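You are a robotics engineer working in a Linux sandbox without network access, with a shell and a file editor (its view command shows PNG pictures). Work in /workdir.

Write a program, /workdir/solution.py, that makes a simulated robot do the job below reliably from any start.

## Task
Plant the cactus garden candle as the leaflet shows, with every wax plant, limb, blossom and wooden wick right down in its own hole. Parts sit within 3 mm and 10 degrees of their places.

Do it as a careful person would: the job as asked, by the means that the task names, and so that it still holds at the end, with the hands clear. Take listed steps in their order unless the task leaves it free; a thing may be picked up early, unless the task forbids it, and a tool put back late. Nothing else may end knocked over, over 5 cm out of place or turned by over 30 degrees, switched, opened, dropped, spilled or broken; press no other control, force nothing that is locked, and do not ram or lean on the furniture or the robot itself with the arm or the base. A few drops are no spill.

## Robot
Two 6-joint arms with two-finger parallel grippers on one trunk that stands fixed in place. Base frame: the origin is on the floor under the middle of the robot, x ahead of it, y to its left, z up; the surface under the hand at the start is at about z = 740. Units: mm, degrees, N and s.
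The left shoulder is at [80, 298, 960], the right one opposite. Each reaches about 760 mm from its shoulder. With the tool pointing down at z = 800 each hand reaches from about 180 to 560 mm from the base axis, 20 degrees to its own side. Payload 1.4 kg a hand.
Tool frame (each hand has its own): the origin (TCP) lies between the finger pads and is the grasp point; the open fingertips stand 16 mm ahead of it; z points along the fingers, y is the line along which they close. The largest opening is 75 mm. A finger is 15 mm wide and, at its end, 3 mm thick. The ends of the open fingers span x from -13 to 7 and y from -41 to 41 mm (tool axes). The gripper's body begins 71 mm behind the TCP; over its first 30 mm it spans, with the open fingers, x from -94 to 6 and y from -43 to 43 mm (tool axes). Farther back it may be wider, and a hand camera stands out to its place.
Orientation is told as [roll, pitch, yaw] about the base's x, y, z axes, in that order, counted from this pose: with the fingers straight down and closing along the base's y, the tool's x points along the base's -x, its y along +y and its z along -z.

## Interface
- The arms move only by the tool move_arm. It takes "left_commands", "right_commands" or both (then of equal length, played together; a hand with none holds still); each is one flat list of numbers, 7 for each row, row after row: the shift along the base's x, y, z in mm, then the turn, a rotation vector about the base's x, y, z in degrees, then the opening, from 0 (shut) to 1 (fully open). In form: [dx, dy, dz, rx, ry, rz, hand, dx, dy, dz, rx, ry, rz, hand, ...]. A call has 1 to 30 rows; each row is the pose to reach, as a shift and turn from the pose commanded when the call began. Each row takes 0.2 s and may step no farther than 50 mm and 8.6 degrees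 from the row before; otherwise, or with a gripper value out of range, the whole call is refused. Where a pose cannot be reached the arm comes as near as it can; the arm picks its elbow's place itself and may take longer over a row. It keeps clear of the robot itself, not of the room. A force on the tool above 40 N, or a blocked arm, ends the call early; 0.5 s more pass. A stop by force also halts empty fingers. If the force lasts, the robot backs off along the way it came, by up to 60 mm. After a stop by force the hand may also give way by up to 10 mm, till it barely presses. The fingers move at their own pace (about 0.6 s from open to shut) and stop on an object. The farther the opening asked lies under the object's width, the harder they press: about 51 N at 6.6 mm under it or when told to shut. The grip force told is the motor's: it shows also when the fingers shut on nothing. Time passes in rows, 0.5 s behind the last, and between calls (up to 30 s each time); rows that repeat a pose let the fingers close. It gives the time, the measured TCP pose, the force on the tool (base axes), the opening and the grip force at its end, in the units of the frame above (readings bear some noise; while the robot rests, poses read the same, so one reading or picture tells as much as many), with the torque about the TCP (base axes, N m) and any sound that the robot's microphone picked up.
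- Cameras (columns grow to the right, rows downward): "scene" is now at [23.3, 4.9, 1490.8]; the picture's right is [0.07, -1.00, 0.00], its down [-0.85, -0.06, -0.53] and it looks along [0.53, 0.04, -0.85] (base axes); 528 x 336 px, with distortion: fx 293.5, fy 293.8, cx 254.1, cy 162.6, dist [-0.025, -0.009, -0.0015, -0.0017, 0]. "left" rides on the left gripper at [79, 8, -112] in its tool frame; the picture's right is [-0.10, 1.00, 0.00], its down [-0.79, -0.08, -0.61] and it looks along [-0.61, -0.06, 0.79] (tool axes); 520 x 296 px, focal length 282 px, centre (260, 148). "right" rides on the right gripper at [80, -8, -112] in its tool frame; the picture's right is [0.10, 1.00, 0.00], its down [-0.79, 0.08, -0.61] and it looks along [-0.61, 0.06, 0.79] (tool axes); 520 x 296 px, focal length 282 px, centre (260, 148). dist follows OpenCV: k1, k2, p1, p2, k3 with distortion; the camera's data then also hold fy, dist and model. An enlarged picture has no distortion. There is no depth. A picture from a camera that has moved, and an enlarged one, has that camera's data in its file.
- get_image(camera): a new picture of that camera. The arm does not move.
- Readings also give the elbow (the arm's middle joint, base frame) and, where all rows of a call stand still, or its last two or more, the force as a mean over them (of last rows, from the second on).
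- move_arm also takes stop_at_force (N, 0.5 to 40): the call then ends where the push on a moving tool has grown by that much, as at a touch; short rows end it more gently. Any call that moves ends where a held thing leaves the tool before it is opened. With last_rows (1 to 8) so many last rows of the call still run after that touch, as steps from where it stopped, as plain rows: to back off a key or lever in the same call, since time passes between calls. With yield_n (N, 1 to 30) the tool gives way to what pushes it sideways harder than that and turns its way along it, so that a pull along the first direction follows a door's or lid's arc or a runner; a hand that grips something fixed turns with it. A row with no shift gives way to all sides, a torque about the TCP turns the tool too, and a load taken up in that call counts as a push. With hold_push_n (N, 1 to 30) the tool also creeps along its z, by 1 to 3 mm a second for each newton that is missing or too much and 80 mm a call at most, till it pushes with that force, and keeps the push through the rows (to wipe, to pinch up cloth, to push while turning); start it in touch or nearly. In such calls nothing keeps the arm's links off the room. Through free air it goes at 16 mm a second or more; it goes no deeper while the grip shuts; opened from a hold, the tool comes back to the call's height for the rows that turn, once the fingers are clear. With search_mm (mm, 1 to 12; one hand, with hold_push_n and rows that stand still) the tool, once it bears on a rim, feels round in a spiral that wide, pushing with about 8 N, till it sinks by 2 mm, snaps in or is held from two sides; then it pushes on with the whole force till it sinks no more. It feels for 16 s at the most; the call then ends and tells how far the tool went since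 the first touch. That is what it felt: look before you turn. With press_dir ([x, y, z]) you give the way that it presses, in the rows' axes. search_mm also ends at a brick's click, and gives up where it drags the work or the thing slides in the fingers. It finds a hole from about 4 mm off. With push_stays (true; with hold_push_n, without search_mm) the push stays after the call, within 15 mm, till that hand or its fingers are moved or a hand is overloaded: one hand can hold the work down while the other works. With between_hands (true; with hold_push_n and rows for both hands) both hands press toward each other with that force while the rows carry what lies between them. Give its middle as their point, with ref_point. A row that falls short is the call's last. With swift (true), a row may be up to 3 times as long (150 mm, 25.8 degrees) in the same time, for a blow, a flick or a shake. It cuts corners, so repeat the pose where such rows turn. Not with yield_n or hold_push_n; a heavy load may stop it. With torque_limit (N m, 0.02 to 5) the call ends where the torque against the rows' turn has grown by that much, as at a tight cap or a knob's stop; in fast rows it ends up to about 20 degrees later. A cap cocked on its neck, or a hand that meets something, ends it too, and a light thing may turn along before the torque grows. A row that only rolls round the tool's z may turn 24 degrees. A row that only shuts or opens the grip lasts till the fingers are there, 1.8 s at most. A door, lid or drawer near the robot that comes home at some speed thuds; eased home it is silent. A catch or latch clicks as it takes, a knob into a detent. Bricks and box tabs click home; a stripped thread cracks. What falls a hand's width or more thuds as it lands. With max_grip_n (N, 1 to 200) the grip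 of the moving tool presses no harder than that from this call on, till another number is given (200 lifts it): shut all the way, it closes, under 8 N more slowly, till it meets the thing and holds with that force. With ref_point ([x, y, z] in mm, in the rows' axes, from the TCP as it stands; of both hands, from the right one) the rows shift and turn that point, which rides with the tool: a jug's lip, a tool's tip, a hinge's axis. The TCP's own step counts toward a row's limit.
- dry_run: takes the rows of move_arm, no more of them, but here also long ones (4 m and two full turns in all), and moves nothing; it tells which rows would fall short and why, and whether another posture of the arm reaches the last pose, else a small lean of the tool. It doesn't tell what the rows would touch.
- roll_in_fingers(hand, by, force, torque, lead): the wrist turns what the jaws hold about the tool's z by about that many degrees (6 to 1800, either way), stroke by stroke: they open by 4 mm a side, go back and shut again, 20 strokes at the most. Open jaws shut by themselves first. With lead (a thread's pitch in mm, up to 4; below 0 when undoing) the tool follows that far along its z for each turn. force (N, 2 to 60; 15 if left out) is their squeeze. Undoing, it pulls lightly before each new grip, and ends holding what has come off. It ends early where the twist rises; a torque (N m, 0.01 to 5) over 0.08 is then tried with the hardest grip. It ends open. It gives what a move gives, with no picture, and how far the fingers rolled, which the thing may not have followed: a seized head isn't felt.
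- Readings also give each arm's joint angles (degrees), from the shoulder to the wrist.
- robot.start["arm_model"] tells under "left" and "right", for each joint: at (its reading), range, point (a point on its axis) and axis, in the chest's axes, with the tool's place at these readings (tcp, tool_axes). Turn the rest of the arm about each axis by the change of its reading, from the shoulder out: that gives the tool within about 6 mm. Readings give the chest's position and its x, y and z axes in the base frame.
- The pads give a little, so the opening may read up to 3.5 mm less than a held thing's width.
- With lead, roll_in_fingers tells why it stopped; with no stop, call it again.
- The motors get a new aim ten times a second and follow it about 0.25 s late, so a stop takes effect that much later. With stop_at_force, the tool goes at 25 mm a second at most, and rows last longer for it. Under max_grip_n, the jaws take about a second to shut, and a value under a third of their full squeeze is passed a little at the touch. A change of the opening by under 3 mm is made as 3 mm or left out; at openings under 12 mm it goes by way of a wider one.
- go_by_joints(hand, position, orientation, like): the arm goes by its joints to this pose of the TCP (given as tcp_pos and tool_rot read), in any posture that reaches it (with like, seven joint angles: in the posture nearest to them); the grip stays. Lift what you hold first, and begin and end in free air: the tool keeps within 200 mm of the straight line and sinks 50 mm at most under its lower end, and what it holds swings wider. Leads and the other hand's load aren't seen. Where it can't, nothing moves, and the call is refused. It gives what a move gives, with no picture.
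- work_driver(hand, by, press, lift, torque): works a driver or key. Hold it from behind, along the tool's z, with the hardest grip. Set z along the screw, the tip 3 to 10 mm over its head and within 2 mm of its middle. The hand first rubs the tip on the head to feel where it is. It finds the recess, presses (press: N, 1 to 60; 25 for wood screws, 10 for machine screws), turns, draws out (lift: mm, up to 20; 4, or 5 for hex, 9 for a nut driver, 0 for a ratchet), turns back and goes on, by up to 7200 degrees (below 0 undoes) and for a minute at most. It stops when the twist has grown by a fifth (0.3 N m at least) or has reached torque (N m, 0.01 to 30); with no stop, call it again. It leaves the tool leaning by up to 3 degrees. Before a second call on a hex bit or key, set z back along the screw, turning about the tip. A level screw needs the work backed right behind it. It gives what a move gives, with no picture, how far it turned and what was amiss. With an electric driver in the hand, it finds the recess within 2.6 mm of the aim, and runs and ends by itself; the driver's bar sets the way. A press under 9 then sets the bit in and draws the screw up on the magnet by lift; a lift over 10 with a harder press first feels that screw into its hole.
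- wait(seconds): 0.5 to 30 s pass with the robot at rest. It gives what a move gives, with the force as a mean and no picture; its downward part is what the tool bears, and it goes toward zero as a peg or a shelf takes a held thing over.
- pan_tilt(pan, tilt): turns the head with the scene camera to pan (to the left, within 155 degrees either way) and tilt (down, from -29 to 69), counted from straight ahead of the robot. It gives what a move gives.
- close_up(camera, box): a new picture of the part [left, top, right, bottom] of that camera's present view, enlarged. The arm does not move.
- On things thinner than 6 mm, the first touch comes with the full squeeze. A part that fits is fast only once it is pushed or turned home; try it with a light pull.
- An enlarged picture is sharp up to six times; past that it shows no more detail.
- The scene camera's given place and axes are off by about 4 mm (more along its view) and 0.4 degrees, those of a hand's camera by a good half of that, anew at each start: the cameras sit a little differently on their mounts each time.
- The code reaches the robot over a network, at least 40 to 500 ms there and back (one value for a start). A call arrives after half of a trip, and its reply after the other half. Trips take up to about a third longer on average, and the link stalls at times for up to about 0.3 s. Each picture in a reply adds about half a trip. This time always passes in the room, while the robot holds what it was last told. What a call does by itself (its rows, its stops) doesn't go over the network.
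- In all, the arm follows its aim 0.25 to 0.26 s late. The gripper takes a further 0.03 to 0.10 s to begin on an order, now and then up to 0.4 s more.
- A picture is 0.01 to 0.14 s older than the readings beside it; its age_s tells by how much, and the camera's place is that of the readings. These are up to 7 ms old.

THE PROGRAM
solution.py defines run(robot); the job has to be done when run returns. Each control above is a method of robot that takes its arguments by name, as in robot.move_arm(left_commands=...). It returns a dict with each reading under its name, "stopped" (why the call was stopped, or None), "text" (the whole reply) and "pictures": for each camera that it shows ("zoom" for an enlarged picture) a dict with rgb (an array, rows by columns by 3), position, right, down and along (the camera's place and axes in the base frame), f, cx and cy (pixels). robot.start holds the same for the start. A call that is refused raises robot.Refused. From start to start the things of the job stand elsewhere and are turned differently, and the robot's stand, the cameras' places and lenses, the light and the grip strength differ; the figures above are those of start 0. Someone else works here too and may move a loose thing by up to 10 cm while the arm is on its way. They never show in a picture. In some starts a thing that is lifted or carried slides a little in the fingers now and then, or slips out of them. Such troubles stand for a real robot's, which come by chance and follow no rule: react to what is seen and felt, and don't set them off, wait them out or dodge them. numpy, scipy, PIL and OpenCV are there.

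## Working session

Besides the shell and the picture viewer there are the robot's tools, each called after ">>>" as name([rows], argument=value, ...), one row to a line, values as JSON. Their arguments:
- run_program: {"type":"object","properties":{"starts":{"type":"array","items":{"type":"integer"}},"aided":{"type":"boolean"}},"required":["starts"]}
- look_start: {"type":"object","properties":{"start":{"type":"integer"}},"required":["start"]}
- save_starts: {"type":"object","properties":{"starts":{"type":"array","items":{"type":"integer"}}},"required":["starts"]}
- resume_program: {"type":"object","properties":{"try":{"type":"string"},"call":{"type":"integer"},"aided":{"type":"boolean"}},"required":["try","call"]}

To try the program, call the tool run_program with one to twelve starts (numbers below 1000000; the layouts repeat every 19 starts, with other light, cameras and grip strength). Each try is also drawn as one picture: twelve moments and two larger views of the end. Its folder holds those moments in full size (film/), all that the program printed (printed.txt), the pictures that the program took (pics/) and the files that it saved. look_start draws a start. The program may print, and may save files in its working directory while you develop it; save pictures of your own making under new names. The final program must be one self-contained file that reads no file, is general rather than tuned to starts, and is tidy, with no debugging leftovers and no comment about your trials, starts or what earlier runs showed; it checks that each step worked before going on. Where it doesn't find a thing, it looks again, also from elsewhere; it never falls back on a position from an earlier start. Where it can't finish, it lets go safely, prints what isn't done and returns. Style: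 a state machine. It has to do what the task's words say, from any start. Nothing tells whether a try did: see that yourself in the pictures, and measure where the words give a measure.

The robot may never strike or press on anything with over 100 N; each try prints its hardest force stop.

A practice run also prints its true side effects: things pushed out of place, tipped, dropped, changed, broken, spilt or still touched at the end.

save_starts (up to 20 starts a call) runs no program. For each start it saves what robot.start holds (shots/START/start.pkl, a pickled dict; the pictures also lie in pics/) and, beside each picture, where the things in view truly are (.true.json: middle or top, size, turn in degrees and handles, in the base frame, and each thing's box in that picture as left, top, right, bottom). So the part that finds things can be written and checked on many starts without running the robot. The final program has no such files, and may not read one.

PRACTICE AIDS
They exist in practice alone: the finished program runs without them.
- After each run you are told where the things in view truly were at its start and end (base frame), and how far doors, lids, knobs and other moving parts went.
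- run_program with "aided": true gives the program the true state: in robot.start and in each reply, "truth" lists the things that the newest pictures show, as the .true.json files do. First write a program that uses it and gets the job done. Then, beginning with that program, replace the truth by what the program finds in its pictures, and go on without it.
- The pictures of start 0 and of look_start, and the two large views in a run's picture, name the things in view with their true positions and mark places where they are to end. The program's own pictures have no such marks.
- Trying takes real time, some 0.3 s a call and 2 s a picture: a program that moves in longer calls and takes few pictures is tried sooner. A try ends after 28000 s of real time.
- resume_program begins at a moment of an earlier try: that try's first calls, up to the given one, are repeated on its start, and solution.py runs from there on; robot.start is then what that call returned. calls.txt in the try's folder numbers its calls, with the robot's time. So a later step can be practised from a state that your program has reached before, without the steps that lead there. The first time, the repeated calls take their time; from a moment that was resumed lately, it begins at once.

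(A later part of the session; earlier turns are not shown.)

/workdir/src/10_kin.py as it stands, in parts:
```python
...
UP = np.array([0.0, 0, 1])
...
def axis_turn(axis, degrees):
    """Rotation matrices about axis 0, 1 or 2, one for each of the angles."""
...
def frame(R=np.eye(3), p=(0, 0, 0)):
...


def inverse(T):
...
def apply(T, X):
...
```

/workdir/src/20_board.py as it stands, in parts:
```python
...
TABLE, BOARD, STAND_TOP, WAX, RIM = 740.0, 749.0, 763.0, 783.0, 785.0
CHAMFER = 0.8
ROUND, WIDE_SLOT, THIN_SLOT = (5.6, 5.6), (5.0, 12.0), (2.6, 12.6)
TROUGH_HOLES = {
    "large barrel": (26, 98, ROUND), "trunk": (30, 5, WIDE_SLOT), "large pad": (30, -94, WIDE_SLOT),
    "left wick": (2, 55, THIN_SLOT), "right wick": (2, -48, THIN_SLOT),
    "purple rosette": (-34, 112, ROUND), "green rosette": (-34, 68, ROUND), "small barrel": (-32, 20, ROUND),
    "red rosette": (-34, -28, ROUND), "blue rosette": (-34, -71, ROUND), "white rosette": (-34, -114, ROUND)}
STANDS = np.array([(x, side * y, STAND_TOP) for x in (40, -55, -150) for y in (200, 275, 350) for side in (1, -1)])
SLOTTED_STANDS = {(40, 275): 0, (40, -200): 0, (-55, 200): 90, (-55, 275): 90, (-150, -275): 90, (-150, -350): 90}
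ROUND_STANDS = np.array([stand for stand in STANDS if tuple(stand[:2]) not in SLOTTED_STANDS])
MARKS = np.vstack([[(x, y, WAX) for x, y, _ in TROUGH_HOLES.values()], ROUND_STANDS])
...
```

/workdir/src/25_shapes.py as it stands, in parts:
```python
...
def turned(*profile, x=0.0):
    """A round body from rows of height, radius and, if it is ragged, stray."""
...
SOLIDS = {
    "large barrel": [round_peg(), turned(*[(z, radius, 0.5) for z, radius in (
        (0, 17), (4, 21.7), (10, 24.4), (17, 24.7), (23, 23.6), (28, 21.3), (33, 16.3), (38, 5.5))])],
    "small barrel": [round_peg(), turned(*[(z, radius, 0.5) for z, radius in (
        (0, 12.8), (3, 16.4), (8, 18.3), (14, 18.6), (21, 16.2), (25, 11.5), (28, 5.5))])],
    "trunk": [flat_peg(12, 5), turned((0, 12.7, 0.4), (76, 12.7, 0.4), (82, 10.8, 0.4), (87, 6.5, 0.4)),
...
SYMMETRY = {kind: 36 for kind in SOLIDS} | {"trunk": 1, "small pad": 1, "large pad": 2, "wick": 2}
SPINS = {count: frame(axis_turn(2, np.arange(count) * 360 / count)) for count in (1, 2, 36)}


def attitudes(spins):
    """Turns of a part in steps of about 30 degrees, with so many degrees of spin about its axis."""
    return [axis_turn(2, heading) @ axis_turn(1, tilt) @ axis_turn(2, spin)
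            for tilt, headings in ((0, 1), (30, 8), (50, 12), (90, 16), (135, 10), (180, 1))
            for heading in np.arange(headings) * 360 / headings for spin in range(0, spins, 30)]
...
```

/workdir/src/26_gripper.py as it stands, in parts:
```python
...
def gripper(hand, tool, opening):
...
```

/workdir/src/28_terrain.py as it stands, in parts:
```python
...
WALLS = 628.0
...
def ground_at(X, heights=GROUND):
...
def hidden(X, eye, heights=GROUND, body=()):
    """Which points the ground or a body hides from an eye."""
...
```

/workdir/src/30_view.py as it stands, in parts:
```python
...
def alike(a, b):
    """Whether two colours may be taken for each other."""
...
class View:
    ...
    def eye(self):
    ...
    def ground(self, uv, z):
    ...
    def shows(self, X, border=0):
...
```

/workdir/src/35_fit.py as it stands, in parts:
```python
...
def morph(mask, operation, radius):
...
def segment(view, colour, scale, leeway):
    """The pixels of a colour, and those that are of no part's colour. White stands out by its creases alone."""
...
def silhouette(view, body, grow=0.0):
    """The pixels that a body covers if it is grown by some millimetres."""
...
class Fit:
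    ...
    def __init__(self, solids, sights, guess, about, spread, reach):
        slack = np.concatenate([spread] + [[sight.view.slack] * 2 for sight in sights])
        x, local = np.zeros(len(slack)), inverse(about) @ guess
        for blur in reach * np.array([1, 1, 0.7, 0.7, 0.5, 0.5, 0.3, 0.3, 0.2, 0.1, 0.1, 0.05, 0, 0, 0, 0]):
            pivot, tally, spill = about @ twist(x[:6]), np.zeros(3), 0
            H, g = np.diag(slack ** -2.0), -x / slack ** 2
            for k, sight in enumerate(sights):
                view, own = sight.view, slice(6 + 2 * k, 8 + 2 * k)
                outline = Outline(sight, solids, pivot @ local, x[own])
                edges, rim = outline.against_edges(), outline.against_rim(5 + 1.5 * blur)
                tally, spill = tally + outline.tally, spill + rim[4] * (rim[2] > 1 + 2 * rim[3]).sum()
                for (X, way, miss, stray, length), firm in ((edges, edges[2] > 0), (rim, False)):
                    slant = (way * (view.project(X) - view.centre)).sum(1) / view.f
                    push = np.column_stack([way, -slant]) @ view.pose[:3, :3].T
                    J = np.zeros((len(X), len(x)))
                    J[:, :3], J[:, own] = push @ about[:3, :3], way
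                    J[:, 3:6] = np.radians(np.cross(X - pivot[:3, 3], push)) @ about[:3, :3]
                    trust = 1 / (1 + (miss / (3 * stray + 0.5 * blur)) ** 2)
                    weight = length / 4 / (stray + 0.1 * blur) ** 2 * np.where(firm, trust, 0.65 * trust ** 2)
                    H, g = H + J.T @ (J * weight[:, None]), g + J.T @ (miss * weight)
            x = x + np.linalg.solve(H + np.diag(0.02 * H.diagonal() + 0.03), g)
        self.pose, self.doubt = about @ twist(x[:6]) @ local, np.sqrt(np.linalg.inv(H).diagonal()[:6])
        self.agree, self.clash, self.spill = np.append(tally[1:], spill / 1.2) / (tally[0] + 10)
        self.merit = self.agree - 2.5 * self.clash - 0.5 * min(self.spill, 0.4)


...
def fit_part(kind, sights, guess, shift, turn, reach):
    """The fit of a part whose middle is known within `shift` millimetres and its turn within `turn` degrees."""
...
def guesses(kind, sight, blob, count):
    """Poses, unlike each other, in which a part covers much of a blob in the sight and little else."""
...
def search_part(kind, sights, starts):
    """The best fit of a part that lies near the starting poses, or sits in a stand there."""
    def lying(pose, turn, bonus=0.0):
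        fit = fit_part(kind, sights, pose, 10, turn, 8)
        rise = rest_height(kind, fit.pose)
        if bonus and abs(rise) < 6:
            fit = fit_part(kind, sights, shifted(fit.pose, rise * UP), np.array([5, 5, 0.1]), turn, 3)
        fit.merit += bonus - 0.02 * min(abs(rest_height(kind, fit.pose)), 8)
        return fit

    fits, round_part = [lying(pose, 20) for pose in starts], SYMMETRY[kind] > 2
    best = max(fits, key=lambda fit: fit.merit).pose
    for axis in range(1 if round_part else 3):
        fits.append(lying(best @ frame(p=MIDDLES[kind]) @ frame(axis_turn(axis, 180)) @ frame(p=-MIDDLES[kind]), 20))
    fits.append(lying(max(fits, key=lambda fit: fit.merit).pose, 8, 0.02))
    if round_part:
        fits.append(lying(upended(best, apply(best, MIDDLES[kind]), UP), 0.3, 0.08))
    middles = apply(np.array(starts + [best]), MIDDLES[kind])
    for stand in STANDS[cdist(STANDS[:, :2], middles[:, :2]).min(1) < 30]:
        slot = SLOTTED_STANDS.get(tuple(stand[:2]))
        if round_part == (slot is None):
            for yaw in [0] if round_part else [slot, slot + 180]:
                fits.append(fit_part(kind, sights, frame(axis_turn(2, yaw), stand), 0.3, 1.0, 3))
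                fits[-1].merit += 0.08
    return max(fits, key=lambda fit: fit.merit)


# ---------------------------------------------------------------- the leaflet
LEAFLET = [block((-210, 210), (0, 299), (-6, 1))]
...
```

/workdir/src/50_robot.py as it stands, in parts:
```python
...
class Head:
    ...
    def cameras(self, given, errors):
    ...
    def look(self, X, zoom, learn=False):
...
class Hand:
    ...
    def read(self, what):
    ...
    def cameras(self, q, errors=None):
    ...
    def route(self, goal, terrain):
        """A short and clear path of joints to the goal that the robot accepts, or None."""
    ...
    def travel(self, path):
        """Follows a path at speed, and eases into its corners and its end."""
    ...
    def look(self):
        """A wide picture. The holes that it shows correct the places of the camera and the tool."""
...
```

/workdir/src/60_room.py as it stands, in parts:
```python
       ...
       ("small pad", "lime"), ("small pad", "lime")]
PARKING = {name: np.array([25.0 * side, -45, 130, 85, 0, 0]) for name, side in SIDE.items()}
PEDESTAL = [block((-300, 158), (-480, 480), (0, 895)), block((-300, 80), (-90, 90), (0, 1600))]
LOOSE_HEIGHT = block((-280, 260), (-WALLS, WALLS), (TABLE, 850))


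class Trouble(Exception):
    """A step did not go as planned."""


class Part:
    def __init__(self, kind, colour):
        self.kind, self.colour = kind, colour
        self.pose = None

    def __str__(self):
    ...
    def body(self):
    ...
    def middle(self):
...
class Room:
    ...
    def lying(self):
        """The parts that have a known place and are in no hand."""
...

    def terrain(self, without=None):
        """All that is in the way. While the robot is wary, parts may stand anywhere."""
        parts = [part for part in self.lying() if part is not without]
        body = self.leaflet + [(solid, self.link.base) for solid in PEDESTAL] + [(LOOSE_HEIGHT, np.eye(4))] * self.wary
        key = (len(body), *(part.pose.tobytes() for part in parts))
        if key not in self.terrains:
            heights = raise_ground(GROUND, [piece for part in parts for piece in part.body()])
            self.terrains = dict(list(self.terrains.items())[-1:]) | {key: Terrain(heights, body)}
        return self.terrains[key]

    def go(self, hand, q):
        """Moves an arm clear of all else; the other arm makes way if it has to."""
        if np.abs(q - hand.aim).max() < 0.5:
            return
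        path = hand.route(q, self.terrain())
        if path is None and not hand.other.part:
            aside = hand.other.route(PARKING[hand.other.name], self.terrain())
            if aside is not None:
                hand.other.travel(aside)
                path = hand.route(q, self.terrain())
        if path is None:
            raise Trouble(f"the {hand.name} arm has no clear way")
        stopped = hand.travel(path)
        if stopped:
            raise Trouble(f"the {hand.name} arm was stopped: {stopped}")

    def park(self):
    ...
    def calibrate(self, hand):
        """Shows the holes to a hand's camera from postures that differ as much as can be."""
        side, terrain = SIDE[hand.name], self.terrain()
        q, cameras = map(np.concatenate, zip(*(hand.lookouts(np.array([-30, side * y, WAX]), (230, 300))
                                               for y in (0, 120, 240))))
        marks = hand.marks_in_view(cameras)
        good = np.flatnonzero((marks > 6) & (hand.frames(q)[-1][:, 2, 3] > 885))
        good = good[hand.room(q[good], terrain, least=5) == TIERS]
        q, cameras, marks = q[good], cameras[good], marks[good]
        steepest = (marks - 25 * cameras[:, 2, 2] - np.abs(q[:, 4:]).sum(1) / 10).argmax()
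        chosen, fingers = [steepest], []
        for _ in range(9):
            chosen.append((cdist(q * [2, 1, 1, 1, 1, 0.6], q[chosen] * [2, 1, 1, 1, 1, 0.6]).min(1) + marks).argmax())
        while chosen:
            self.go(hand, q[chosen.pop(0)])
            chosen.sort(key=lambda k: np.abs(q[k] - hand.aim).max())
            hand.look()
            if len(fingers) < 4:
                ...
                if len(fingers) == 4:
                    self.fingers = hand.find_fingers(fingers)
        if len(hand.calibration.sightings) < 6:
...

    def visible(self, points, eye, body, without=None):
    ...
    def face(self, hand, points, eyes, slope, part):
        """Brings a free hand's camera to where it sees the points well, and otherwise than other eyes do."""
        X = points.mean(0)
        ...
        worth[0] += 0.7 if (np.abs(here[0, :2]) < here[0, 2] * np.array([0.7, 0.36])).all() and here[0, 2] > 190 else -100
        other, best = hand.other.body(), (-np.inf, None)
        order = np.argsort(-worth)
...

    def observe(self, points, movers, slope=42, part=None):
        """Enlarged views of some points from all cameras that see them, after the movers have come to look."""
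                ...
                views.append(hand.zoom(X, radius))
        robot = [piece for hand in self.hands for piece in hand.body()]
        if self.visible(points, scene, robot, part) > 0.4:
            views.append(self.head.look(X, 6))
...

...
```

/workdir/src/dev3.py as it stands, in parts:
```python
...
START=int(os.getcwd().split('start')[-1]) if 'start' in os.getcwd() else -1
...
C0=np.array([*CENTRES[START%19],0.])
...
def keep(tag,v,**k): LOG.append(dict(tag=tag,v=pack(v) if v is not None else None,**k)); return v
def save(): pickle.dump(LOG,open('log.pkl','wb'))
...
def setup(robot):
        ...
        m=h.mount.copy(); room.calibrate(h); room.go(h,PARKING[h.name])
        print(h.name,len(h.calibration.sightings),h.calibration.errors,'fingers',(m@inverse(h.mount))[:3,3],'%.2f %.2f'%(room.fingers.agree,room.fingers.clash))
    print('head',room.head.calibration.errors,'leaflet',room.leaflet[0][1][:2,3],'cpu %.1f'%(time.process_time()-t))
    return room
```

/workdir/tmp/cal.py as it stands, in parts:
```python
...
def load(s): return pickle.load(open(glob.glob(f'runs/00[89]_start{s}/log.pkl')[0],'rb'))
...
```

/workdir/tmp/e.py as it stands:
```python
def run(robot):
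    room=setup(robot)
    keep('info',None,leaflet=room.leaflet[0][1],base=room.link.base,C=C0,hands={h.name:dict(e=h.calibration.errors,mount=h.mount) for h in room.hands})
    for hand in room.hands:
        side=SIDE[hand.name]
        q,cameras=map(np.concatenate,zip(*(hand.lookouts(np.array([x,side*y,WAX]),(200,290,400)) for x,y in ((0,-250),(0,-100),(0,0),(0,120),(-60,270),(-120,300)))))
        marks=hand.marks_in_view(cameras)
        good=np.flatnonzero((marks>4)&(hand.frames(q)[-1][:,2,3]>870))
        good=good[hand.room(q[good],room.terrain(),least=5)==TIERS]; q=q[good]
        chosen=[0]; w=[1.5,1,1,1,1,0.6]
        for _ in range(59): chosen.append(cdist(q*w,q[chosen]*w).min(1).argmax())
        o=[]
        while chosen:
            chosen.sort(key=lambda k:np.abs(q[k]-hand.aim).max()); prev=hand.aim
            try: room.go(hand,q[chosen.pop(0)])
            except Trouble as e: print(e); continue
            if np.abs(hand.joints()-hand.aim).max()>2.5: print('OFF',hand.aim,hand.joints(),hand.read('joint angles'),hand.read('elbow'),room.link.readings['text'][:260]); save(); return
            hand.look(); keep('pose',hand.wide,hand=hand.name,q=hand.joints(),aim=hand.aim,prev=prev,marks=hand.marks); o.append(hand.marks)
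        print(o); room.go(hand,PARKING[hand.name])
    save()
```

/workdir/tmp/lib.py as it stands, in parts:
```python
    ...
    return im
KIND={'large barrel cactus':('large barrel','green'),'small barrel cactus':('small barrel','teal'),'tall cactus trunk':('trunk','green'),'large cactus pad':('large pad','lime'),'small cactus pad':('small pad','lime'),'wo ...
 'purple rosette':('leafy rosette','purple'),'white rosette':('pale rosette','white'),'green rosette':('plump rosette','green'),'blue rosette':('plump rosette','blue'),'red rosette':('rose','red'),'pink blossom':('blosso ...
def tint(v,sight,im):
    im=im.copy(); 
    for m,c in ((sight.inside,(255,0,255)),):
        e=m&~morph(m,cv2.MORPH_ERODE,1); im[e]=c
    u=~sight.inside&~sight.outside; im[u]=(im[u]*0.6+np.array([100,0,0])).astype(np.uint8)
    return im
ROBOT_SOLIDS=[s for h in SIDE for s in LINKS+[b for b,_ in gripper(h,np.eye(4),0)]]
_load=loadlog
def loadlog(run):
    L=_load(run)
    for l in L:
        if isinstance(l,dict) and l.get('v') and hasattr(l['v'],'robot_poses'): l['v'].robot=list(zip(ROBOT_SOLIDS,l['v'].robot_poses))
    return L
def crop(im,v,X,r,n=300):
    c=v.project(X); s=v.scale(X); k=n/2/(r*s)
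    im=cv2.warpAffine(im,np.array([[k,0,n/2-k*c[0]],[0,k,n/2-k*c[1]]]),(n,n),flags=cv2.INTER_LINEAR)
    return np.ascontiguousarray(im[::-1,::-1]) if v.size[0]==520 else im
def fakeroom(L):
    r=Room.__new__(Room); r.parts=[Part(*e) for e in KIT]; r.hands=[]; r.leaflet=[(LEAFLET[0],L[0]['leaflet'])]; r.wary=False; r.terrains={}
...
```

View /workdir/start0/pics/000_scene.png

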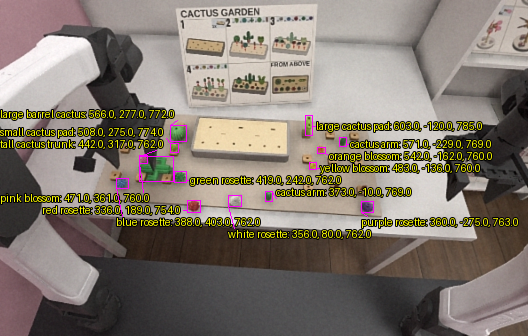

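```bash
cd /workdir && cat > tmp/tt.py <<'E'
exec(open('tmp/lib.py').read())
for k in range(19):
    L=pickle.load(open(glob.glob(f'/workdir/runs/00[89]_start{k}/log.pkl')[0],'rb'))[-1]
    C=np.array([*L['C'][:2],0])
    P=np.array([np.array(t['centre'])-C for t in L['truth'] if t['name'] in KIND])
    print(k,len(P),'x',P[:,0].min().round(),P[:,0].max().round(),'y',P[:,1].min().round(),P[:,1].max().round(),'base x',(P[:,0]+C[0]).min().round(),(P[:,0]+C[0]).max().round(), 'tilts',[t['tilt'] for t in L['truth'] if t['name'] in KIND])
for t in L['truth']: print(t)
E
python3 tmp/tt.py
```

```text
0 17 x -227.0 58.0 y -355.0 409.0 base x 336.0 621.0 tilts [0, 90, 0, 0, 0, 0, 0, 0, 0, 0, 0, 0, 0, 0, 0, 0, 0]
1 18 x -216.0 40.0 y -350.0 472.0 base x 397.0 653.0 tilts [0, 90, 145, 0, 0, 0, 0, 0, 0, 0, 0, 0, 0, 0, 0, 0, 0, 0]
2 17 x -224.0 91.0 y -275.0 395.0 base x 289.0 604.0 tilts [0, 0, 0, 0, 0, 0, 0, 0, 0, 0, 0, 45, 0, 0, 0, 0, 180]
3 17 x -219.0 185.0 y -339.0 408.0 base x 394.0 798.0 tilts [180, 93, 36, 0, 0, 0, 0, 0, 0, 0, 0, 0, 0, 0, 0, 0, 0]
4 16 x -207.0 105.0 y -385.0 408.0 base x 306.0 618.0 tilts [0, 90, 0, 0, 0, 0, 0, 0, 0, 0, 0, 0, 0, 0, 0, 0]
5 17 x -180.0 134.0 y -364.0 449.0 base x 383.0 697.0 tilts [0, 0, 180, 0, 0, 0, 0, 0, 180, 0, 0, 0, 0, 0, 0, 0, 0]
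6 16 x -219.0 90.0 y -378.0 377.0 base x 394.0 703.0 tilts [0, 94, 0, 0, 0, 0, 0, 0, 180, 0, 0, 0, 0, 0, 44, 0]
7 16 x -246.0 118.0 y -397.0 394.0 base x 267.0 631.0 tilts [0, 30, 0, 0, 0, 90, 0, 0, 0, 0, 0, 45, 0, 0, 0, 0]
8 17 x -206.0 130.0 y -396.0 365.0 base x 357.0 693.0 tilts [180, 90, 0, 0, 0, 0, 0, 0, 0, 0, 0, 0, 44, 0, 0, 0, 0]
9 16 x -212.0 76.0 y -372.0 396.0 base x 301.0 589.0 tilts [0, 90, 0, 0, 0, 0, 0, 0, 0, 0, 0, 0, 0, 0, 0, 0]
10 16 x -229.0 85.0 y -389.0 407.0 base x 384.0 698.0 tilts [0, 90, 0, 0, 90, 0, 0, 0, 0, 0, 0, 0, 0, 0, 0, 0]
11 17 x -224.0 93.0 y -362.0 386.0 base x 389.0 706.0 tilts [0, 90, 0, 0, 0, 0, 0, 0, 0, 0, 0, 0, 0, 0, 0, 0, 0]
12 17 x -211.0 57.0 y -319.0 395.0 base x 302.0 570.0 tilts [0, 90, 0, 0, 0, 0, 0, 0, 0, 0, 0, 0, 0, 0, 0, 0, 0]
13 17 x -200.0 89.0 y -382.0 390.0 base x 363.0 652.0 tilts [85, 90, 0, 0, 90, 0, 0, 0, 0, 0, 0, 0, 0, 0, 0, 0, 0]
14 17 x -195.0 70.0 y -361.0 404.0 base x 418.0 683.0 tilts [29, 90, 0, 0, 0, 0, 0, 0, 0, 0, 0, 0, 137, 0, 0, 0, 90]
15 16 x -226.0 190.0 y -396.0 406.0 base x 337.0 753.0 tilts [88, 96, 0, 0, 0, 0, 0, 0, 0, 0, 0, 0, 0, 0, 0, 0]
16 16 x -228.0 97.0 y -384.0 374.0 base x 335.0 660.0 tilts [0, 90, 0, 0, 0, 0, 0, 0, 0, 0, 0, 0, 0, 0, 44, 0]
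17 16 x -226.0 90.0 y -258.0 406.0 base x 287.0 603.0 tilts [32, 0, 0, 0, 0, 0, 0, 0, 180, 0, 0, 0, 0, 0, 0, 0]
18 16 x -250.0 59.0 y -302.0 409.0 base x 313.0 622.0 tilts [0, 90, 0, 0, 0, 90, 0, 0, 0, 0, 0, 0, 0, 0, 44, 0]
{'name': 'large barrel cactus', 'centre': [603.0, 180.0, 777.0], 'size': [48.0, 48.0, 47.0], 'yaw': -90.0, 'tilt': 0, 'foot_top_z': [754.0, 801.0]}
{'name': 'tall cactus trunk', 'centre': [351.0, 364.0, 761.0], 'size': [81.0, 26.0, 96.0], 'yaw': 75.0, 'tilt': 90, 'foot_top_z': [739.0, 784.0]}
{'name': 'small barrel cactus', 'centre': [577.0, 373.0, 767.0], 'size': [36.0, 36.0, 37.0], 'yaw': 13.0, 'tilt': 0, 'foot_top_z': [749.0, 786.0]}
{'name': 'large cactus pad', 'centre': [603.0, -220.0, 785.0], 'size': [48.0, 14.0, 62.0], 'yaw': 0.0, 'tilt': 0, 'foot_top_z': [754.0, 816.0]}
{'name': 'cactus arm', 'centre': [469.0, -250.0, 769.0], 'size': [17.0, 17.0, 40.0], 'yaw': 121.0, 'tilt': 0, 'foot_top_z': [749.0, 789.0]}
{'name': 'cactus arm', 'centre': [313.0, -252.0, 748.0], 'size': [17.0, 17.0, 40.0], 'yaw': 90.0, 'tilt': 90, 'foot_top_z': [738.0, 759.0]}
{'name': 'small cactus pad', 'centre': [508.0, 175.0, 774.0], 'size': [25.0, 10.0, 41.0], 'yaw': -90.0, 'tilt': 0, 'foot_top_z': [754.0, 795.0]}
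{'name': 'small cactus pad', 'centre': [508.0, 250.0, 774.0], 'size': [25.0, 10.0, 41.0], 'yaw': -90.0, 'tilt': 0, 'foot_top_z': [754.0, 795.0]}
{'name': 'pink blossom', 'centre': [450.0, 389.0, 751.0], 'size': [22.0, 22.0, 22.0], 'yaw': -22.0, 'tilt': 0, 'foot_top_z': [740.0, 762.0]}
{'name': 'yellow blossom', 'centre': [442.0, -138.0, 760.0], 'size': [22.0, 22.0, 22.0], 'yaw': 8.0, 'tilt': 0, 'foot_top_z': [749.0, 771.0]}
{'name': 'orange blossom', 'centre': [448.0, -322.0, 760.0], 'size': [22.0, 22.0, 22.0], 'yaw': -63.0, 'tilt': 0, 'foot_top_z': [749.0, 771.0]}
{'name': 'purple rosette', 'centre': [441.0, -76.0, 763.0], 'size': [29.0, 29.0, 27.0], 'yaw': -57.0, 'tilt': 0, 'foot_top_z': [749.0, 776.0]}
{'name': 'green rosette', 'centre': [340.0, -53.0, 753.0], 'size': [29.0, 29.0, 27.0], 'yaw': -58.0, 'tilt': 0, 'foot_top_z': [740.0, 767.0]}
{'name': 'red rosette', 'centre': [622.0, 303.0, 763.0], 'size': [29.0, 29.0, 27.0], 'yaw': 136.0, 'tilt': 0, 'foot_top_z': [749.0, 776.0]}
{'name': 'blue rosette', 'centre': [613.0, 232.0, 760.0], 'size': [29.0, 29.0, 26.0], 'yaw': -6.0, 'tilt': 44, 'foot_top_z': [738.0, 781.0]}
{'name': 'white rosette', 'centre': [458.0, -206.0, 762.0], 'size': [29.0, 29.0, 27.0], 'yaw': -15.0, 'tilt': 0, 'foot_top_z': [749.0, 776.0]}
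```

```bash
cd /workdir && python3 - <<'E'
import re
def sub(f,a,b,c=1):
    s=open(f).read(); assert a in s,(f,a); open(f,'w').write(s.replace(a,b,c))
sub('src/20_board.py','ROUND, WIDE_SLOT, THIN_SLOT = (5.6, 5.6), (5.0, 12.0), (2.6, 12.6)','ROUND, WIDE_SLOT, SHORT_SLOT, THIN_SLOT = (5.6, 5.6), (5.0, 12.0), (4.0, 8.0), (2.6, 12.6)')
sub('src/20_board.py','SLOTTED_STANDS = {(40, 275): 0, (40, -200): 0, (-55, 200): 90, (-55, 275): 90, (-150, -275): 90, (-150, -350): 90}',
'''SLOTTED_STANDS = {(40, 275): (WIDE_SLOT, 0), (40, -200): (WIDE_SLOT, 0), (-55, 200): (SHORT_SLOT, -90),
                  (-55, 275): (SHORT_SLOT, -90), (-150, -275): (THIN_SLOT, -90), (-150, -350): (THIN_SLOT, -90)}''')
open('src/20_board.py','a').write('''HOLES = ([((x, y, WAX), size, -90) for x, y, size in TROUGH_HOLES.values()]
         + [(stand, *SLOTTED_STANDS.get(tuple(stand[:2]), (ROUND, 0))) for stand in STANDS])
''')
sub('src/25_shapes.py','''SPINS = {count: frame(axis_turn(2, np.arange(count) * 360 / count)) for count in (1, 2, 36)}
''','''SPINS = {count: frame(axis_turn(2, np.arange(count) * 360 / count)) for count in (1, 2, 36)}
SIZES = {kind: np.linalg.norm(np.ptp(np.vstack([solid.corners for solid in solids]), axis=0)) for kind, solids in SOLIDS.items()}
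PEGS = {kind: ROUND for kind in SOLIDS} | {"trunk": WIDE_SLOT, "large pad": WIDE_SLOT, "small pad": SHORT_SLOT, "wick": THIN_SLOT}
# The poses in which a part can sit in the trough or in a stand.
SEATS = {kind: np.array([frame(axis_turn(2, yaw + turn), at) for at, size, yaw in HOLES if size == PEGS[kind]
                         for turn in ((0, 180) if SYMMETRY[kind] == 1 else (0,))]) for kind in SOLIDS}
''')
s=open('src/35_fit.py').read()
a=s.index('    for stand in STANDS[cdist'); b=s.index('    return max(fits, key=lambda fit: fit.merit)\n\n\n# ---')
s=s[:a]+'''    for seat in SEATS[kind][cdist(SEATS[kind][:, :2, 3], middles[:, :2]).min(1) < 30]:
        fits.append(fit_part(kind, sights, seat, 0.3, 1.0, 3))
        fits[-1].merit += 0.08
'''+s[b:]
s=s.replace('''        self.agree, self.clash''','''        self.shifts = x[6:].reshape(-1, 2)
        self.agree, self.clash''')
open('src/35_fit.py','w').write(s)
f='src/60_room.py'
sub(f,'''class Trouble(Exception):
    """A step did not go as planned."""


''','')
sub(f,'-45, 130, 85, 0, 0]','-45, 120, 70, 0, 0]')
sub(f,'''        stopped = hand.travel(path)
        if stopped:
            raise Trouble(f"the {hand.name} arm was stopped: {stopped}")
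''','''        hand.travel(path)
''')
sub(f,'self.fingers = hand.find_fingers','hand.find_fingers')
s=open(f).read()
a=s.index('        other, best = hand.other.body()'); b=s.index('    def observe')
s=s[:a]+'''        other, found = hand.other.body(), []
        for batch in np.array_split(np.argsort(-worth)[:1500], 15):
            for k in batch[hand.room(q[batch], self.terrain(), least=5) >= 3][:25]:
                own = gripper(hand.name, cameras[k] @ inverse(hand.mount), hand.opening)[:6]
                found.append((worth[k] - 7 * (1 - self.visible(points, cameras[k, :3, 3], own + other, part)), k))
            if found and max(found)[0] > worth[batch].min(initial=np.inf):
                break
        for _, k in sorted(found, reverse=True)[:4]:
            path = hand.route(q[k], self.terrain()) if k else []
            if path is not None:
                return hand.travel(path) if path else None

'''+s[b:]
s=s.replace('''        self.kind, self.colour = kind, colour
        self.pose = None
''','''        self.kind, self.colour = kind, colour
        self.pose, self.merit, self.views = None, 0.0, []
''')
s+='''
    def missing(self, colour=None):
        return [part for part in self.parts if part.pose is None and colour in (None, part.colour)]

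    def tiles(self, places, zoom):
        views, robot = [self.head.look(np.array([x, y, STAND_TOP]), zoom) for x, y in places], self.robot()
        for view in views:
            view.robot = robot
        return views

    def sweep(self, slope):
        """Wide views of the whole table from the hands' cameras."""
        views = []
        for y in (420, 220, 20, -20, -220, -420):
            hand = self.hands[y < 0]
            for x in (-160, 110):
                self.face(hand, np.array([x, y, WAX + 5]) + 30 * CROSS * [1, 1, 0], [], slope, None)
                hand.look()
                hand.wide.robot = self.robot()
                views.append(hand.wide)
            if y in (20, -420):
                self.go(hand, PARKING[hand.name])
        return views

    def patches(self, view, colour):
        """Areas, places and radii of the patches of a colour on the table that no known thing accounts for."""
        scale = view.scale(view.ground(view.size / 2, STAND_TOP))
        known = [piece for part in self.parts if part.pose is not None for piece in part.body()]
        mask = segment(view, colour, scale, 0)[0] & ~silhouette(view, self.leaflet + view.robot + known, 3)
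        mask = morph(mask, cv2.MORPH_OPEN, (8 if colour == "white" else 1.5) * scale)
        _, _, stats, centres = cv2.connectedComponentsWithStats(mask.astype(np.uint8))
        high, low = (view.ground(centres[1:], z + 12) for z in (WAX, BOARD))
        X = np.where(ground_at(high)[:, None] >= WAX, high, low)
        sizes = stats[1:] / view.scale(X)[:, None]
        areas, radii = sizes[:, 4] / view.scale(X), sizes[:, 2:4].max(1) / 2
        good = (areas > 30) & (radii < 110) & (np.abs(X[:, :2] - [-10, 0]) < [265, WALLS - 10]).all(1)
        return list(zip(areas[good], X[good], radii[good].clip(18)))

    def search(self, part, views, X, radius):
        """The best fit of a part within a radius of X, or None."""
        sights, near = [self.sight(view, part.colour, X, part) for view in views], turned((-radius, radius), (radius, radius))
        blobs = [sight.inside & silhouette(sight.view, [(near, frame(p=X))]) & ~silhouette(sight.view, self.leaflet, 3)
                 for sight in sights]
        areas = np.array([blob.sum() / view.scale(X) ** 2 for blob, view in zip(blobs, views)])
        starts = [pose for k in np.argsort(-areas)[:2] if areas[k] > 0.02 * SIZES[part.kind] ** 2
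                  for pose in guesses(part.kind, sights[k], blobs[k], 3 if SYMMETRY[part.kind] > 1 else 6)]
        return search_part(part.kind, sights, starts) if starts else None

    def identify(self, colour, X, radius):
        """Looks closely at a patch of colour and takes it for the missing part that suits it best, if one does."""
        views = self.observe(X + radius * CROSS * [1, 1, 0.4], self.hands)
        parts = {str(part): part for part in self.missing() if alike(part.colour, colour)}.values()
        fits = [(part, self.search(part, views, X, radius + 6)) for part in parts]
        fits = [(part, fit) for part, fit in fits if fit and fit.merit > (0.22 if part.colour == colour else 0.7)]
        if fits:
            part, fit = max(fits, key=lambda entry: (entry[1].merit - 0.15) * SIZES[entry[0].kind])
            part.pose, part.merit, part.views = fit.pose, fit.merit, views
        return bool(fits)

    def pursue(self, colour, views):
        """Follows up the patches of a colour in some views until no part of that colour is missing."""
        vain = []
        while self.missing(colour) and len(vain) < 4:
            leads = [patch for view in views for patch in self.patches(view, colour)]
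            leads = [lead[1:] for lead in sorted(leads, key=lambda lead: -lead[0])]
            if colour == "brown":
                leads = [(apply(seat, 10 * UP), 20) for seat in SEATS["wick"][2:] if self.vacant(seat[:3, 3])] + leads
            leads = [(X, radius) for X, radius in leads if all(np.linalg.norm(X - seen) > 20 for seen in vain)]
            if not leads:
                return
            if not self.identify(colour, *leads[0]):
                vain.append(leads[0][0])

    def survey(self):
        """Finds the parts whose places are not known: with the scene camera first, then with the hands' cameras."""
        sought = self.missing()
        for slope in (None, 75, 45):
            if self.missing():
                self.park()
                self.wary = True
                views = self.sweep(slope) if slope else self.tiles([(x, y) for x in (-150, 110) for y in (465, 155, -155, -465)], 3.6)
                for colour in ("green", "teal", "lime", "purple", "red", "blue", "pink", "yellow", "orange", "white", "brown"):
                    self.pursue(colour, views)
                self.wary = False
        for part in sorted(sought, key=lambda part: -part.merit):
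            if part.pose is not None and part.merit < 0.75:
                fit = self.search(part, part.views, part.middle(), SIZES[part.kind] / 2)
                if fit and fit.merit > part.merit:
                    part.pose, part.merit = fit.pose, fit.merit
            part.views = []
        self.link.free = np.array([self.vacant(mark) for mark in MARKS])

    def vacant(self, hole):
        return all(np.linalg.norm(part.pose[:3, 3] - hole) > 6 for part in self.lying())

    def audit(self):
        """Forgets the places of the parts that the scene camera shows to be elsewhere."""
        for view in self.tiles([(-60, y) for y in (340, 0, -340)], 2.8):
            for part in self.lying():
                if part.colour not in ("white", "brown") and view.shows(part.middle(), 25):
                    core = morph(silhouette(view, part.body()), cv2.MORPH_ERODE, 2)
                    sight = self.sight(view, part.colour, part.middle(), part)
                    if (core & sight.outside).sum() > 0.45 * core.sum() and not hidden(part.middle()[None], view.eye)[0]:
                        part.pose = None
'''
s=s.replace('''        robot = [piece for hand in self.hands for piece in hand.body()]
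        if self.visible''','''        robot = self.robot()
        if self.visible''')
s=s.replace('''    def terrain(self, without=None):''','''    def robot(self):
        return [piece for hand in self.hands for piece in hand.body()]

    def terrain(self, without=None):''')
s=s.replace('''LOOSE_HEIGHT =''','''CROSS = np.vstack([np.eye(3), -np.eye(3)])
LOOSE_HEIGHT =''')
open(f,'w').write(s)
sub('src/dev3.py',""",'%.2f %.2f'%(room.fingers.agree,room.fingers.clash))""",")")
sub('src/dev3.py',"print(h.name,len(h.calibration.sightings),h.calibration.errors,'fingers',(m@inverse(h.mount))[:3,3])","pass")
sub('src/dev3.py',"    print('head',room.head.calibration.errors,'leaflet',room.leaflet[0][1][:2,3],'cpu %.1f'%(time.process_time()-t))\n","")
open('src/dev3.py','a').write('''KIND={'large barrel cactus':('large barrel','green'),'small barrel cactus':('small barrel','teal'),'tall cactus trunk':('trunk','green'),'large cactus pad':('large pad','lime'),'small cactus pad':('small pad','lime'),'wooden wick':('wick','brown'),'cactus arm':('arm','green'),
 'purple rosette':('leafy rosette','purple'),'white rosette':('pale rosette','white'),'green rosette':('plump rosette','green'),'blue rosette':('plump rosette','blue'),'red rosette':('rose','red'),'pink blossom':('blossom','pink'),'yellow blossom':('blossom','yellow'),'orange blossom':('blossom','orange')}
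import glob
def start_truth():
    truth=pickle.load(open(glob.glob(f'/workdir/runs/00[89]_start{START%19}/log.pkl')[0],'rb'))[-1]['truth']
    return [t for t in truth if t['name']!='wooden wick']+[dict(name='wooden wick',centre=C0+(-150,y,769),size=[12,2,34],tilt=0,yaw=-90,foot_top_z=[752,786]) for y in (-275,-350)]
def box_centre(p):
    c=np.vstack([s.corners for s in SOLIDS[p.kind]]); return apply(p.pose,(c.min(0)+c.max(0))/2)
def compare(room,truth,loud=False):
    for t in truth:
        if t['name'] not in KIND: continue
        P=[p for p in room.parts if (p.kind,p.colour)==KIND[t['name']] and p.pose is not None]
        X=np.array(t['centre'])-C0
        if not P: print('MISSING',t['name'],X); continue
        p=min(P,key=lambda p:np.linalg.norm(box_centre(p)-X)); d=box_centre(p)-X; tilt=np.degrees(np.arccos(np.clip(p.pose[2,2],-1,1)))
        if loud or np.abs(d).max()>2 or abs(tilt-t['tilt'])>5 or p.merit<0.55: print(t['name'],X,'d',d,'tilt',t['tilt'],'%.0f merit %.2f'%(tilt,p.merit))
def state(room):
    return dict(leaflet=room.leaflet[0][1],base=room.link.base,head=(room.head.calibration.errors,room.head.wide.given),parts=[(p.pose,p.merit) for p in room.parts],
        hands={h.name:dict(e=h.calibration.errors,doubt=h.calibration.doubt,mount=h.mount,given=h.given_mount,aim=h.aim) for h in room.hands})
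''')
open('tmp/e.py','w').write('''def run(robot):
    room=setup(robot); t=time.process_time()
    ident=room.identify
    def logged(colour,X,radius):
        before=set(room.missing()); obs=room.observe; got=[]
        def o(*a,**k): got.extend(obs(*a,**k)); return got
        room.observe=o; ok=ident(colour,X,radius); room.observe=obs
        p=list(before-set(room.missing()))
        if not ok or p[0].merit<0.6 or p[0].colour!=colour:
            print('lead',colour,X,'%.0f'%radius,[(str(q),round(q.merit,2)) for q in p])
            for v in got: keep('lead',v,colour=colour,X=X,radius=radius,found=[(q.kind,q.pose) for q in p])
        return ok
    room.identify=logged
    tl=room.tiles
    def tiles(*a):
        V=tl(*a)
        for v in V: keep('tile',v)
        return V
    room.tiles=tiles
    room.survey(); compare(room,start_truth())
    pickle.dump(state(room),open('state.pkl','wb'))
    room.park(); room.audit(); print('audit lost',[str(p) for p in room.missing()],'cpu %.0f'%(time.process_time()-t),'t',room.link.readings['t'])
    save()
''')
E
sh build.sh src/dev3.py tmp/e.py && python3 -c "import solution"
```

```text
(no output)
```

>>> run_program(starts=[0,3,7,15])

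```text
start 0: the program crashed; ended at 30 s after 50 calls; force stops 0; side effects: none; picture: runs/022_start0/film.png
truly, at the start (base frame, mm): large barrel cactus middle [566.0, 277.0, 772.0], turned -113.0 degrees; tall cactus trunk middle [442.0, 317.0, 762.0], turned -179.0 degrees; large cactus pad middle [603.0, -120.0, 785.0], turned 0.0 degrees; cactus arm middle [373.0, -10.0, 769.0], turned -68.0 degrees; cactus arm middle [571.0, -229.0, 769.0], turned 14.0 degrees; small cactus pad middle [508.0, 275.0, 774.0], turned -90.0 degrees; small cactus pad middle [508.0, 350.0, 774.0], turned -90.0 degrees; pink blossom middle [471.0, 361.0, 760.0], turned 155.0 degrees; yellow blossom middle [483.0, -136.0, 760.0], turned 163.0 degrees; orange blossom middle [542.0, -162.0, 760.0], turned 151.0 degrees; purple rosette middle [360.0, -275.0, 763.0], turned 54.0 degrees; green rosette middle [419.0, 242.0, 762.0], turned 21.0 degrees; red rosette middle [336.0, 189.0, 754.0], turned 136.0 degrees; blue rosette middle [388.0, 403.0, 762.0], turned -4.0 degrees; white rosette middle [356.0, 80.0, 762.0], turned 33.0 degrees; wooden wick middle [413.0, -195.0, 769.0], turned -90.0 degrees
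truly, at the end (base frame, mm): large barrel cactus middle [566.0, 277.0, 772.0], turned -113.0 degrees; tall cactus trunk middle [442.0, 317.0, 762.0], turned -179.0 degrees; large cactus pad middle [603.0, -120.0, 785.0], turned 0.0 degrees; cactus arm middle [373.0, -10.0, 769.0], turned -68.0 degrees; cactus arm middle [571.0, -229.0, 769.0], turned 14.0 degrees; small cactus pad middle [508.0, 275.0, 774.0], turned -90.0 degrees; small cactus pad middle [508.0, 350.0, 774.0], turned -90.0 degrees; yellow blossom middle [483.0, -136.0, 760.0], turned 163.0 degrees; orange blossom middle [542.0, -162.0, 760.0], turned 151.0 degrees; purple rosette middle [360.0, -275.0, 763.0], turned 54.0 degrees; green rosette middle [419.0, 242.0, 762.0], turned 21.0 degrees; red rosette middle [336.0, 189.0, 754.0], turned 136.0 degrees; white rosette middle [356.0, 80.0, 762.0], turned 33.0 degrees; wooden wick middle [413.0, -270.0, 769.0], turned -90.0 degrees; concrete trough middle [563.0, 80.0, 767.0], turned -90.0 degrees; beige work board middle [503.0, 80.0, 751.0], turned -90.0 degrees
Traceback (most recent call last):
  File "solution.py", line 1598, in run
    room=setup(robot); t=time.process_time()
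  File "solution.py", line 1575, in setup
    m=h.mount.copy(); room.calibrate(h); room.go(h,PARKING[h.name])
                      ~~~~~~~~~~~~~~^^^
  File "solution.py", line 1380, in calibrate
    self.go(hand, q[chosen.pop(0)])
    ~~~~~~~^^^^^^^^^^^^^^^^^^^^^^^^
  File "solution.py", line 1341, in go
    raise Trouble(f"the {hand.name} arm has no clear way")
<run_path>.Trouble: the left arm has no clear way

start 3: the program crashed; ended at 85 s after 93 calls; force stops 0; side effects: none; picture: runs/022_start3/film.png
truly, at the start (base frame, mm): large barrel cactus middle [760.0, 214.0, 763.0], turned 134.0 degrees; tall cactus trunk middle [560.0, 291.0, 763.0], turned 51.0 degrees; small barrel cactus middle [798.0, 313.0, 756.0], turned -163.0 degrees; large cactus pad middle [653.0, -220.0, 785.0], turned 0.0 degrees; cactus arm middle [500.0, -359.0, 769.0], turned -113.0 degrees; cactus arm middle [490.0, -150.0, 769.0], turned 168.0 degrees; small cactus pad middle [558.0, 175.0, 774.0], turned -90.0 degrees; small cactus pad middle [558.0, 250.0, 774.0], turned -90.0 degrees; pink blossom middle [525.0, 249.0, 760.0], turned -128.0 degrees; yellow blossom middle [601.0, -209.0, 760.0], turned -59.0 degrees; purple rosette middle [415.0, -199.0, 763.0], turned 35.0 degrees; green rosette middle [702.0, 388.0, 753.0], turned 60.0 degrees; red rosette middle [394.0, 170.0, 763.0], turned -71.0 degrees; blue rosette middle [555.0, 376.0, 762.0], turned 178.0 degrees; white rosette middle [396.0, 38.0, 762.0], turned 111.0 degrees; wooden wick middle [463.0, -295.0, 769.0], turned -90.0 degrees
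truly, at the end (base frame, mm): large barrel cactus middle [760.0, 214.0, 763.0], turned 134.0 degrees; tall cactus trunk middle [560.0, 291.0, 763.0], turned 51.0 degrees; small barrel cactus middle [798.0, 313.0, 756.0], turned -163.0 degrees; large cactus pad middle [653.0, -220.0, 785.0], turned 0.0 degrees; cactus arm middle [500.0, -359.0, 769.0], turned -113.0 degrees; cactus arm middle [490.0, -150.0, 769.0], turned 168.0 degrees; small cactus pad middle [558.0, 175.0, 774.0], turned -90.0 degrees; small cactus pad middle [558.0, 250.0, 774.0], turned -90.0 degrees; pink blossom middle [525.0, 249.0, 760.0], turned -128.0 degrees; yellow blossom middle [601.0, -209.0, 760.0], turned -59.0 degrees; orange blossom middle [612.0, -277.0, 760.0], turned 66.0 degrees; purple rosette middle [415.0, -199.0, 763.0], turned 35.0 degrees; green rosette middle [702.0, 388.0, 753.0], turned 60.0 degrees; red rosette middle [394.0, 170.0, 763.0], turned -71.0 degrees; blue rosette middle [555.0, 376.0, 762.0], turned 178.0 degrees; white rosette middle [396.0, 38.0, 762.0], turned 111.0 degrees
Traceback (most recent call last):
  File "solution.py", line 1598, in run
    room=setup(robot); t=time.process_time()
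  File "solution.py", line 1575, in setup
    m=h.mount.copy(); room.calibrate(h); room.go(h,PARKING[h.name])
                      ~~~~~~~~~~~~~~^^^
  File "solution.py", line 1380, in calibrate
    self.go(hand, q[chosen.pop(0)])
    ~~~~~~~^^^^^^^^^^^^^^^^^^^^^^^^
  File "solution.py", line 1341, in go
    raise Trouble(f"the {hand.name} arm has no clear way")
<run_path>.Trouble: the right arm has no clear way

start 7: the program ran to its end; ended at 220 s after 278 calls; force stops 0; side effects: none; picture: runs/022_start7/film.png
truly, at the start (base frame, mm): large barrel cactus middle [553.0, 230.0, 777.0], turned -89.0 degrees; tall cactus trunk middle [520.0, 237.0, 792.0], turned -90.0 degrees; small barrel cactus middle [527.0, 424.0, 767.0], turned -114.0 degrees; large cactus pad middle [553.0, -170.0, 785.0], turned 0.0 degrees; cactus arm middle [421.0, -367.0, 769.0], turned 3.0 degrees; cactus arm middle [267.0, -271.0, 748.0], turned 90.0 degrees; small cactus pad middle [458.0, 225.0, 774.0], turned -90.0 degrees; small cactus pad middle [458.0, 300.0, 774.0], turned -90.0 degrees; pink blossom middle [417.0, 291.0, 760.0], turned -42.0 degrees; yellow blossom middle [417.0, -111.0, 760.0], turned -110.0 degrees; orange blossom middle [503.0, -214.0, 760.0], turned -92.0 degrees; purple rosette middle [631.0, -264.0, 751.0], turned -123.0 degrees; green rosette middle [377.0, -67.0, 762.0], turned -3.0 degrees; red rosette middle [367.0, 152.0, 763.0], turned 109.0 degrees; blue rosette middle [328.0, 299.0, 762.0], turned 78.0 degrees; white rosette middle [551.0, -351.0, 762.0], turned 163.0 degrees
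truly, at the end (base frame, mm): large barrel cactus middle [553.0, 230.0, 777.0], turned -89.0 degrees; tall cactus trunk middle [520.0, 237.0, 792.0], turned -90.0 degrees; small barrel cactus middle [527.0, 424.0, 767.0], turned -114.0 degrees; large cactus pad middle [553.0, -170.0, 785.0], turned 0.0 degrees; cactus arm middle [421.0, -367.0, 769.0], turned 3.0 degrees; cactus arm middle [267.0, -271.0, 748.0], turned 90.0 degrees; small cactus pad middle [458.0, 225.0, 774.0], turned -90.0 degrees; small cactus pad middle [458.0, 300.0, 774.0], turned -90.0 degrees; pink blossom middle [417.0, 291.0, 760.0], turned -42.0 degrees; yellow blossom middle [417.0, -111.0, 760.0], turned -110.0 degrees; orange blossom middle [503.0, -214.0, 760.0], turned -92.0 degrees; purple rosette middle [631.0, -264.0, 751.0], turned -123.0 degrees; green rosette middle [377.0, -67.0, 762.0], turned -3.0 degrees; red rosette middle [367.0, 152.0, 763.0], turned 109.0 degrees; blue rosette middle [328.0, 299.0, 762.0], turned 78.0 degrees; white rosette middle [551.0, -351.0, 762.0], turned 163.0 degrees
tall cactus trunk [  7. 207. 792.] d [ 0.71  0.72 -2.98] tilt 30 30 merit 0.78
purple rosette [ 118. -294.  751.] d [ 2.11 -0.05 -0.65] tilt 45 41 merit 0.74
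audit lost [] cpu 42 t 219.8

start 15: the program ran to its end; ended at 273 s after 292 calls; force stops 0; side effects: none; picture: runs/022_start15/film.png
truly, at the start (base frame, mm): large barrel cactus middle [753.0, 126.0, 763.0], turned 128.0 degrees; tall cactus trunk middle [392.0, 256.0, 765.0], turned -84.0 degrees; small barrel cactus middle [603.0, 230.0, 772.0], turned -90.0 degrees; large cactus pad middle [603.0, -320.0, 785.0], turned 0.0 degrees; cactus arm middle [476.0, -365.0, 769.0], turned 63.0 degrees; cactus arm middle [616.0, -516.0, 769.0], turned 29.0 degrees; small cactus pad middle [508.0, 75.0, 774.0], turned -90.0 degrees; small cactus pad middle [508.0, 150.0, 774.0], turned -90.0 degrees; pink blossom middle [556.0, 176.0, 760.0], turned -21.0 degrees; yellow blossom middle [456.0, -277.0, 760.0], turned 135.0 degrees; orange blossom middle [548.0, -387.0, 760.0], turned 111.0 degrees; purple rosette middle [673.0, -494.0, 754.0], turned 148.0 degrees; green rosette middle [555.0, 286.0, 753.0], turned -16.0 degrees; red rosette middle [466.0, 173.0, 763.0], turned -161.0 degrees; blue rosette middle [337.0, 46.0, 753.0], turned 15.0 degrees; white rosette middle [378.0, -381.0, 762.0], turned 174.0 degrees
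truly, at the end (base frame, mm): large barrel cactus middle [753.0, 126.0, 763.0], turned 128.0 degrees; tall cactus trunk middle [392.0, 256.0, 765.0], turned -84.0 degrees; small barrel cactus middle [603.0, 230.0, 772.0], turned -90.0 degrees; large cactus pad middle [603.0, -320.0, 785.0], turned 0.0 degrees; cactus arm middle [476.0, -365.0, 769.0], turned 63.0 degrees; cactus arm middle [616.0, -516.0, 769.0], turned 29.0 degrees; small cactus pad middle [508.0, 75.0, 774.0], turned -90.0 degrees; small cactus pad middle [508.0, 150.0, 774.0], turned -90.0 degrees; pink blossom middle [556.0, 176.0, 760.0], turned -21.0 degrees; yellow blossom middle [456.0, -277.0, 760.0], turned 135.0 degrees; orange blossom middle [548.0, -387.0, 760.0], turned 111.0 degrees; purple rosette middle [673.0, -494.0, 754.0], turned 148.0 degrees; green rosette middle [555.0, 286.0, 753.0], turned -16.0 degrees; red rosette middle [466.0, 173.0, 763.0], turned -161.0 degrees; blue rosette middle [337.0, 46.0, 753.0], turned 15.0 degrees; white rosette middle [378.0, -381.0, 762.0], turned 174.0 degrees
green rosette [ -8. 406. 753.] d [-0.7   0.18  2.44] tilt 0 0 merit 0.95
audit lost [] cpu 44 t 271.6
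```

```bash
cd /workdir && tail -22 runs/022_start0/calls.txt | cut -c1-260; echo; tail -14 runs/022_start3/calls.txt | cut -c1-260
```

```text
29 22.9 s dry_run
30 25.1 s move_arm
31 25.1 s get_image
32 25.4 s dry_run
33 27.6 s move_arm
34 27.6 s get_image
35 27.9 s dry_run
36 27.9 s dry_run
37 28.0 s dry_run
38 28.1 s dry_run
39 28.2 s dry_run
40 28.3 s dry_run
41 28.3 s dry_run
42 28.4 s dry_run
43 29.2 s move_arm
44 29.4 s dry_run
45 29.5 s dry_run
46 29.6 s dry_run
47 29.7 s dry_run
48 29.8 s dry_run
49 29.8 s dry_run
50 29.9 s dry_run

80 80.6 s dry_run
81 80.9 s dry_run
82 81.1 s dry_run
83 81.4 s dry_run
84 81.6 s dry_run
85 81.9 s dry_run
86 83.1 s move_arm
87 83.4 s dry_run
88 83.7 s dry_run
89 83.9 s dry_run
90 84.2 s dry_run
91 84.4 s dry_run
92 84.7 s dry_run
93 84.9 s dry_run
```

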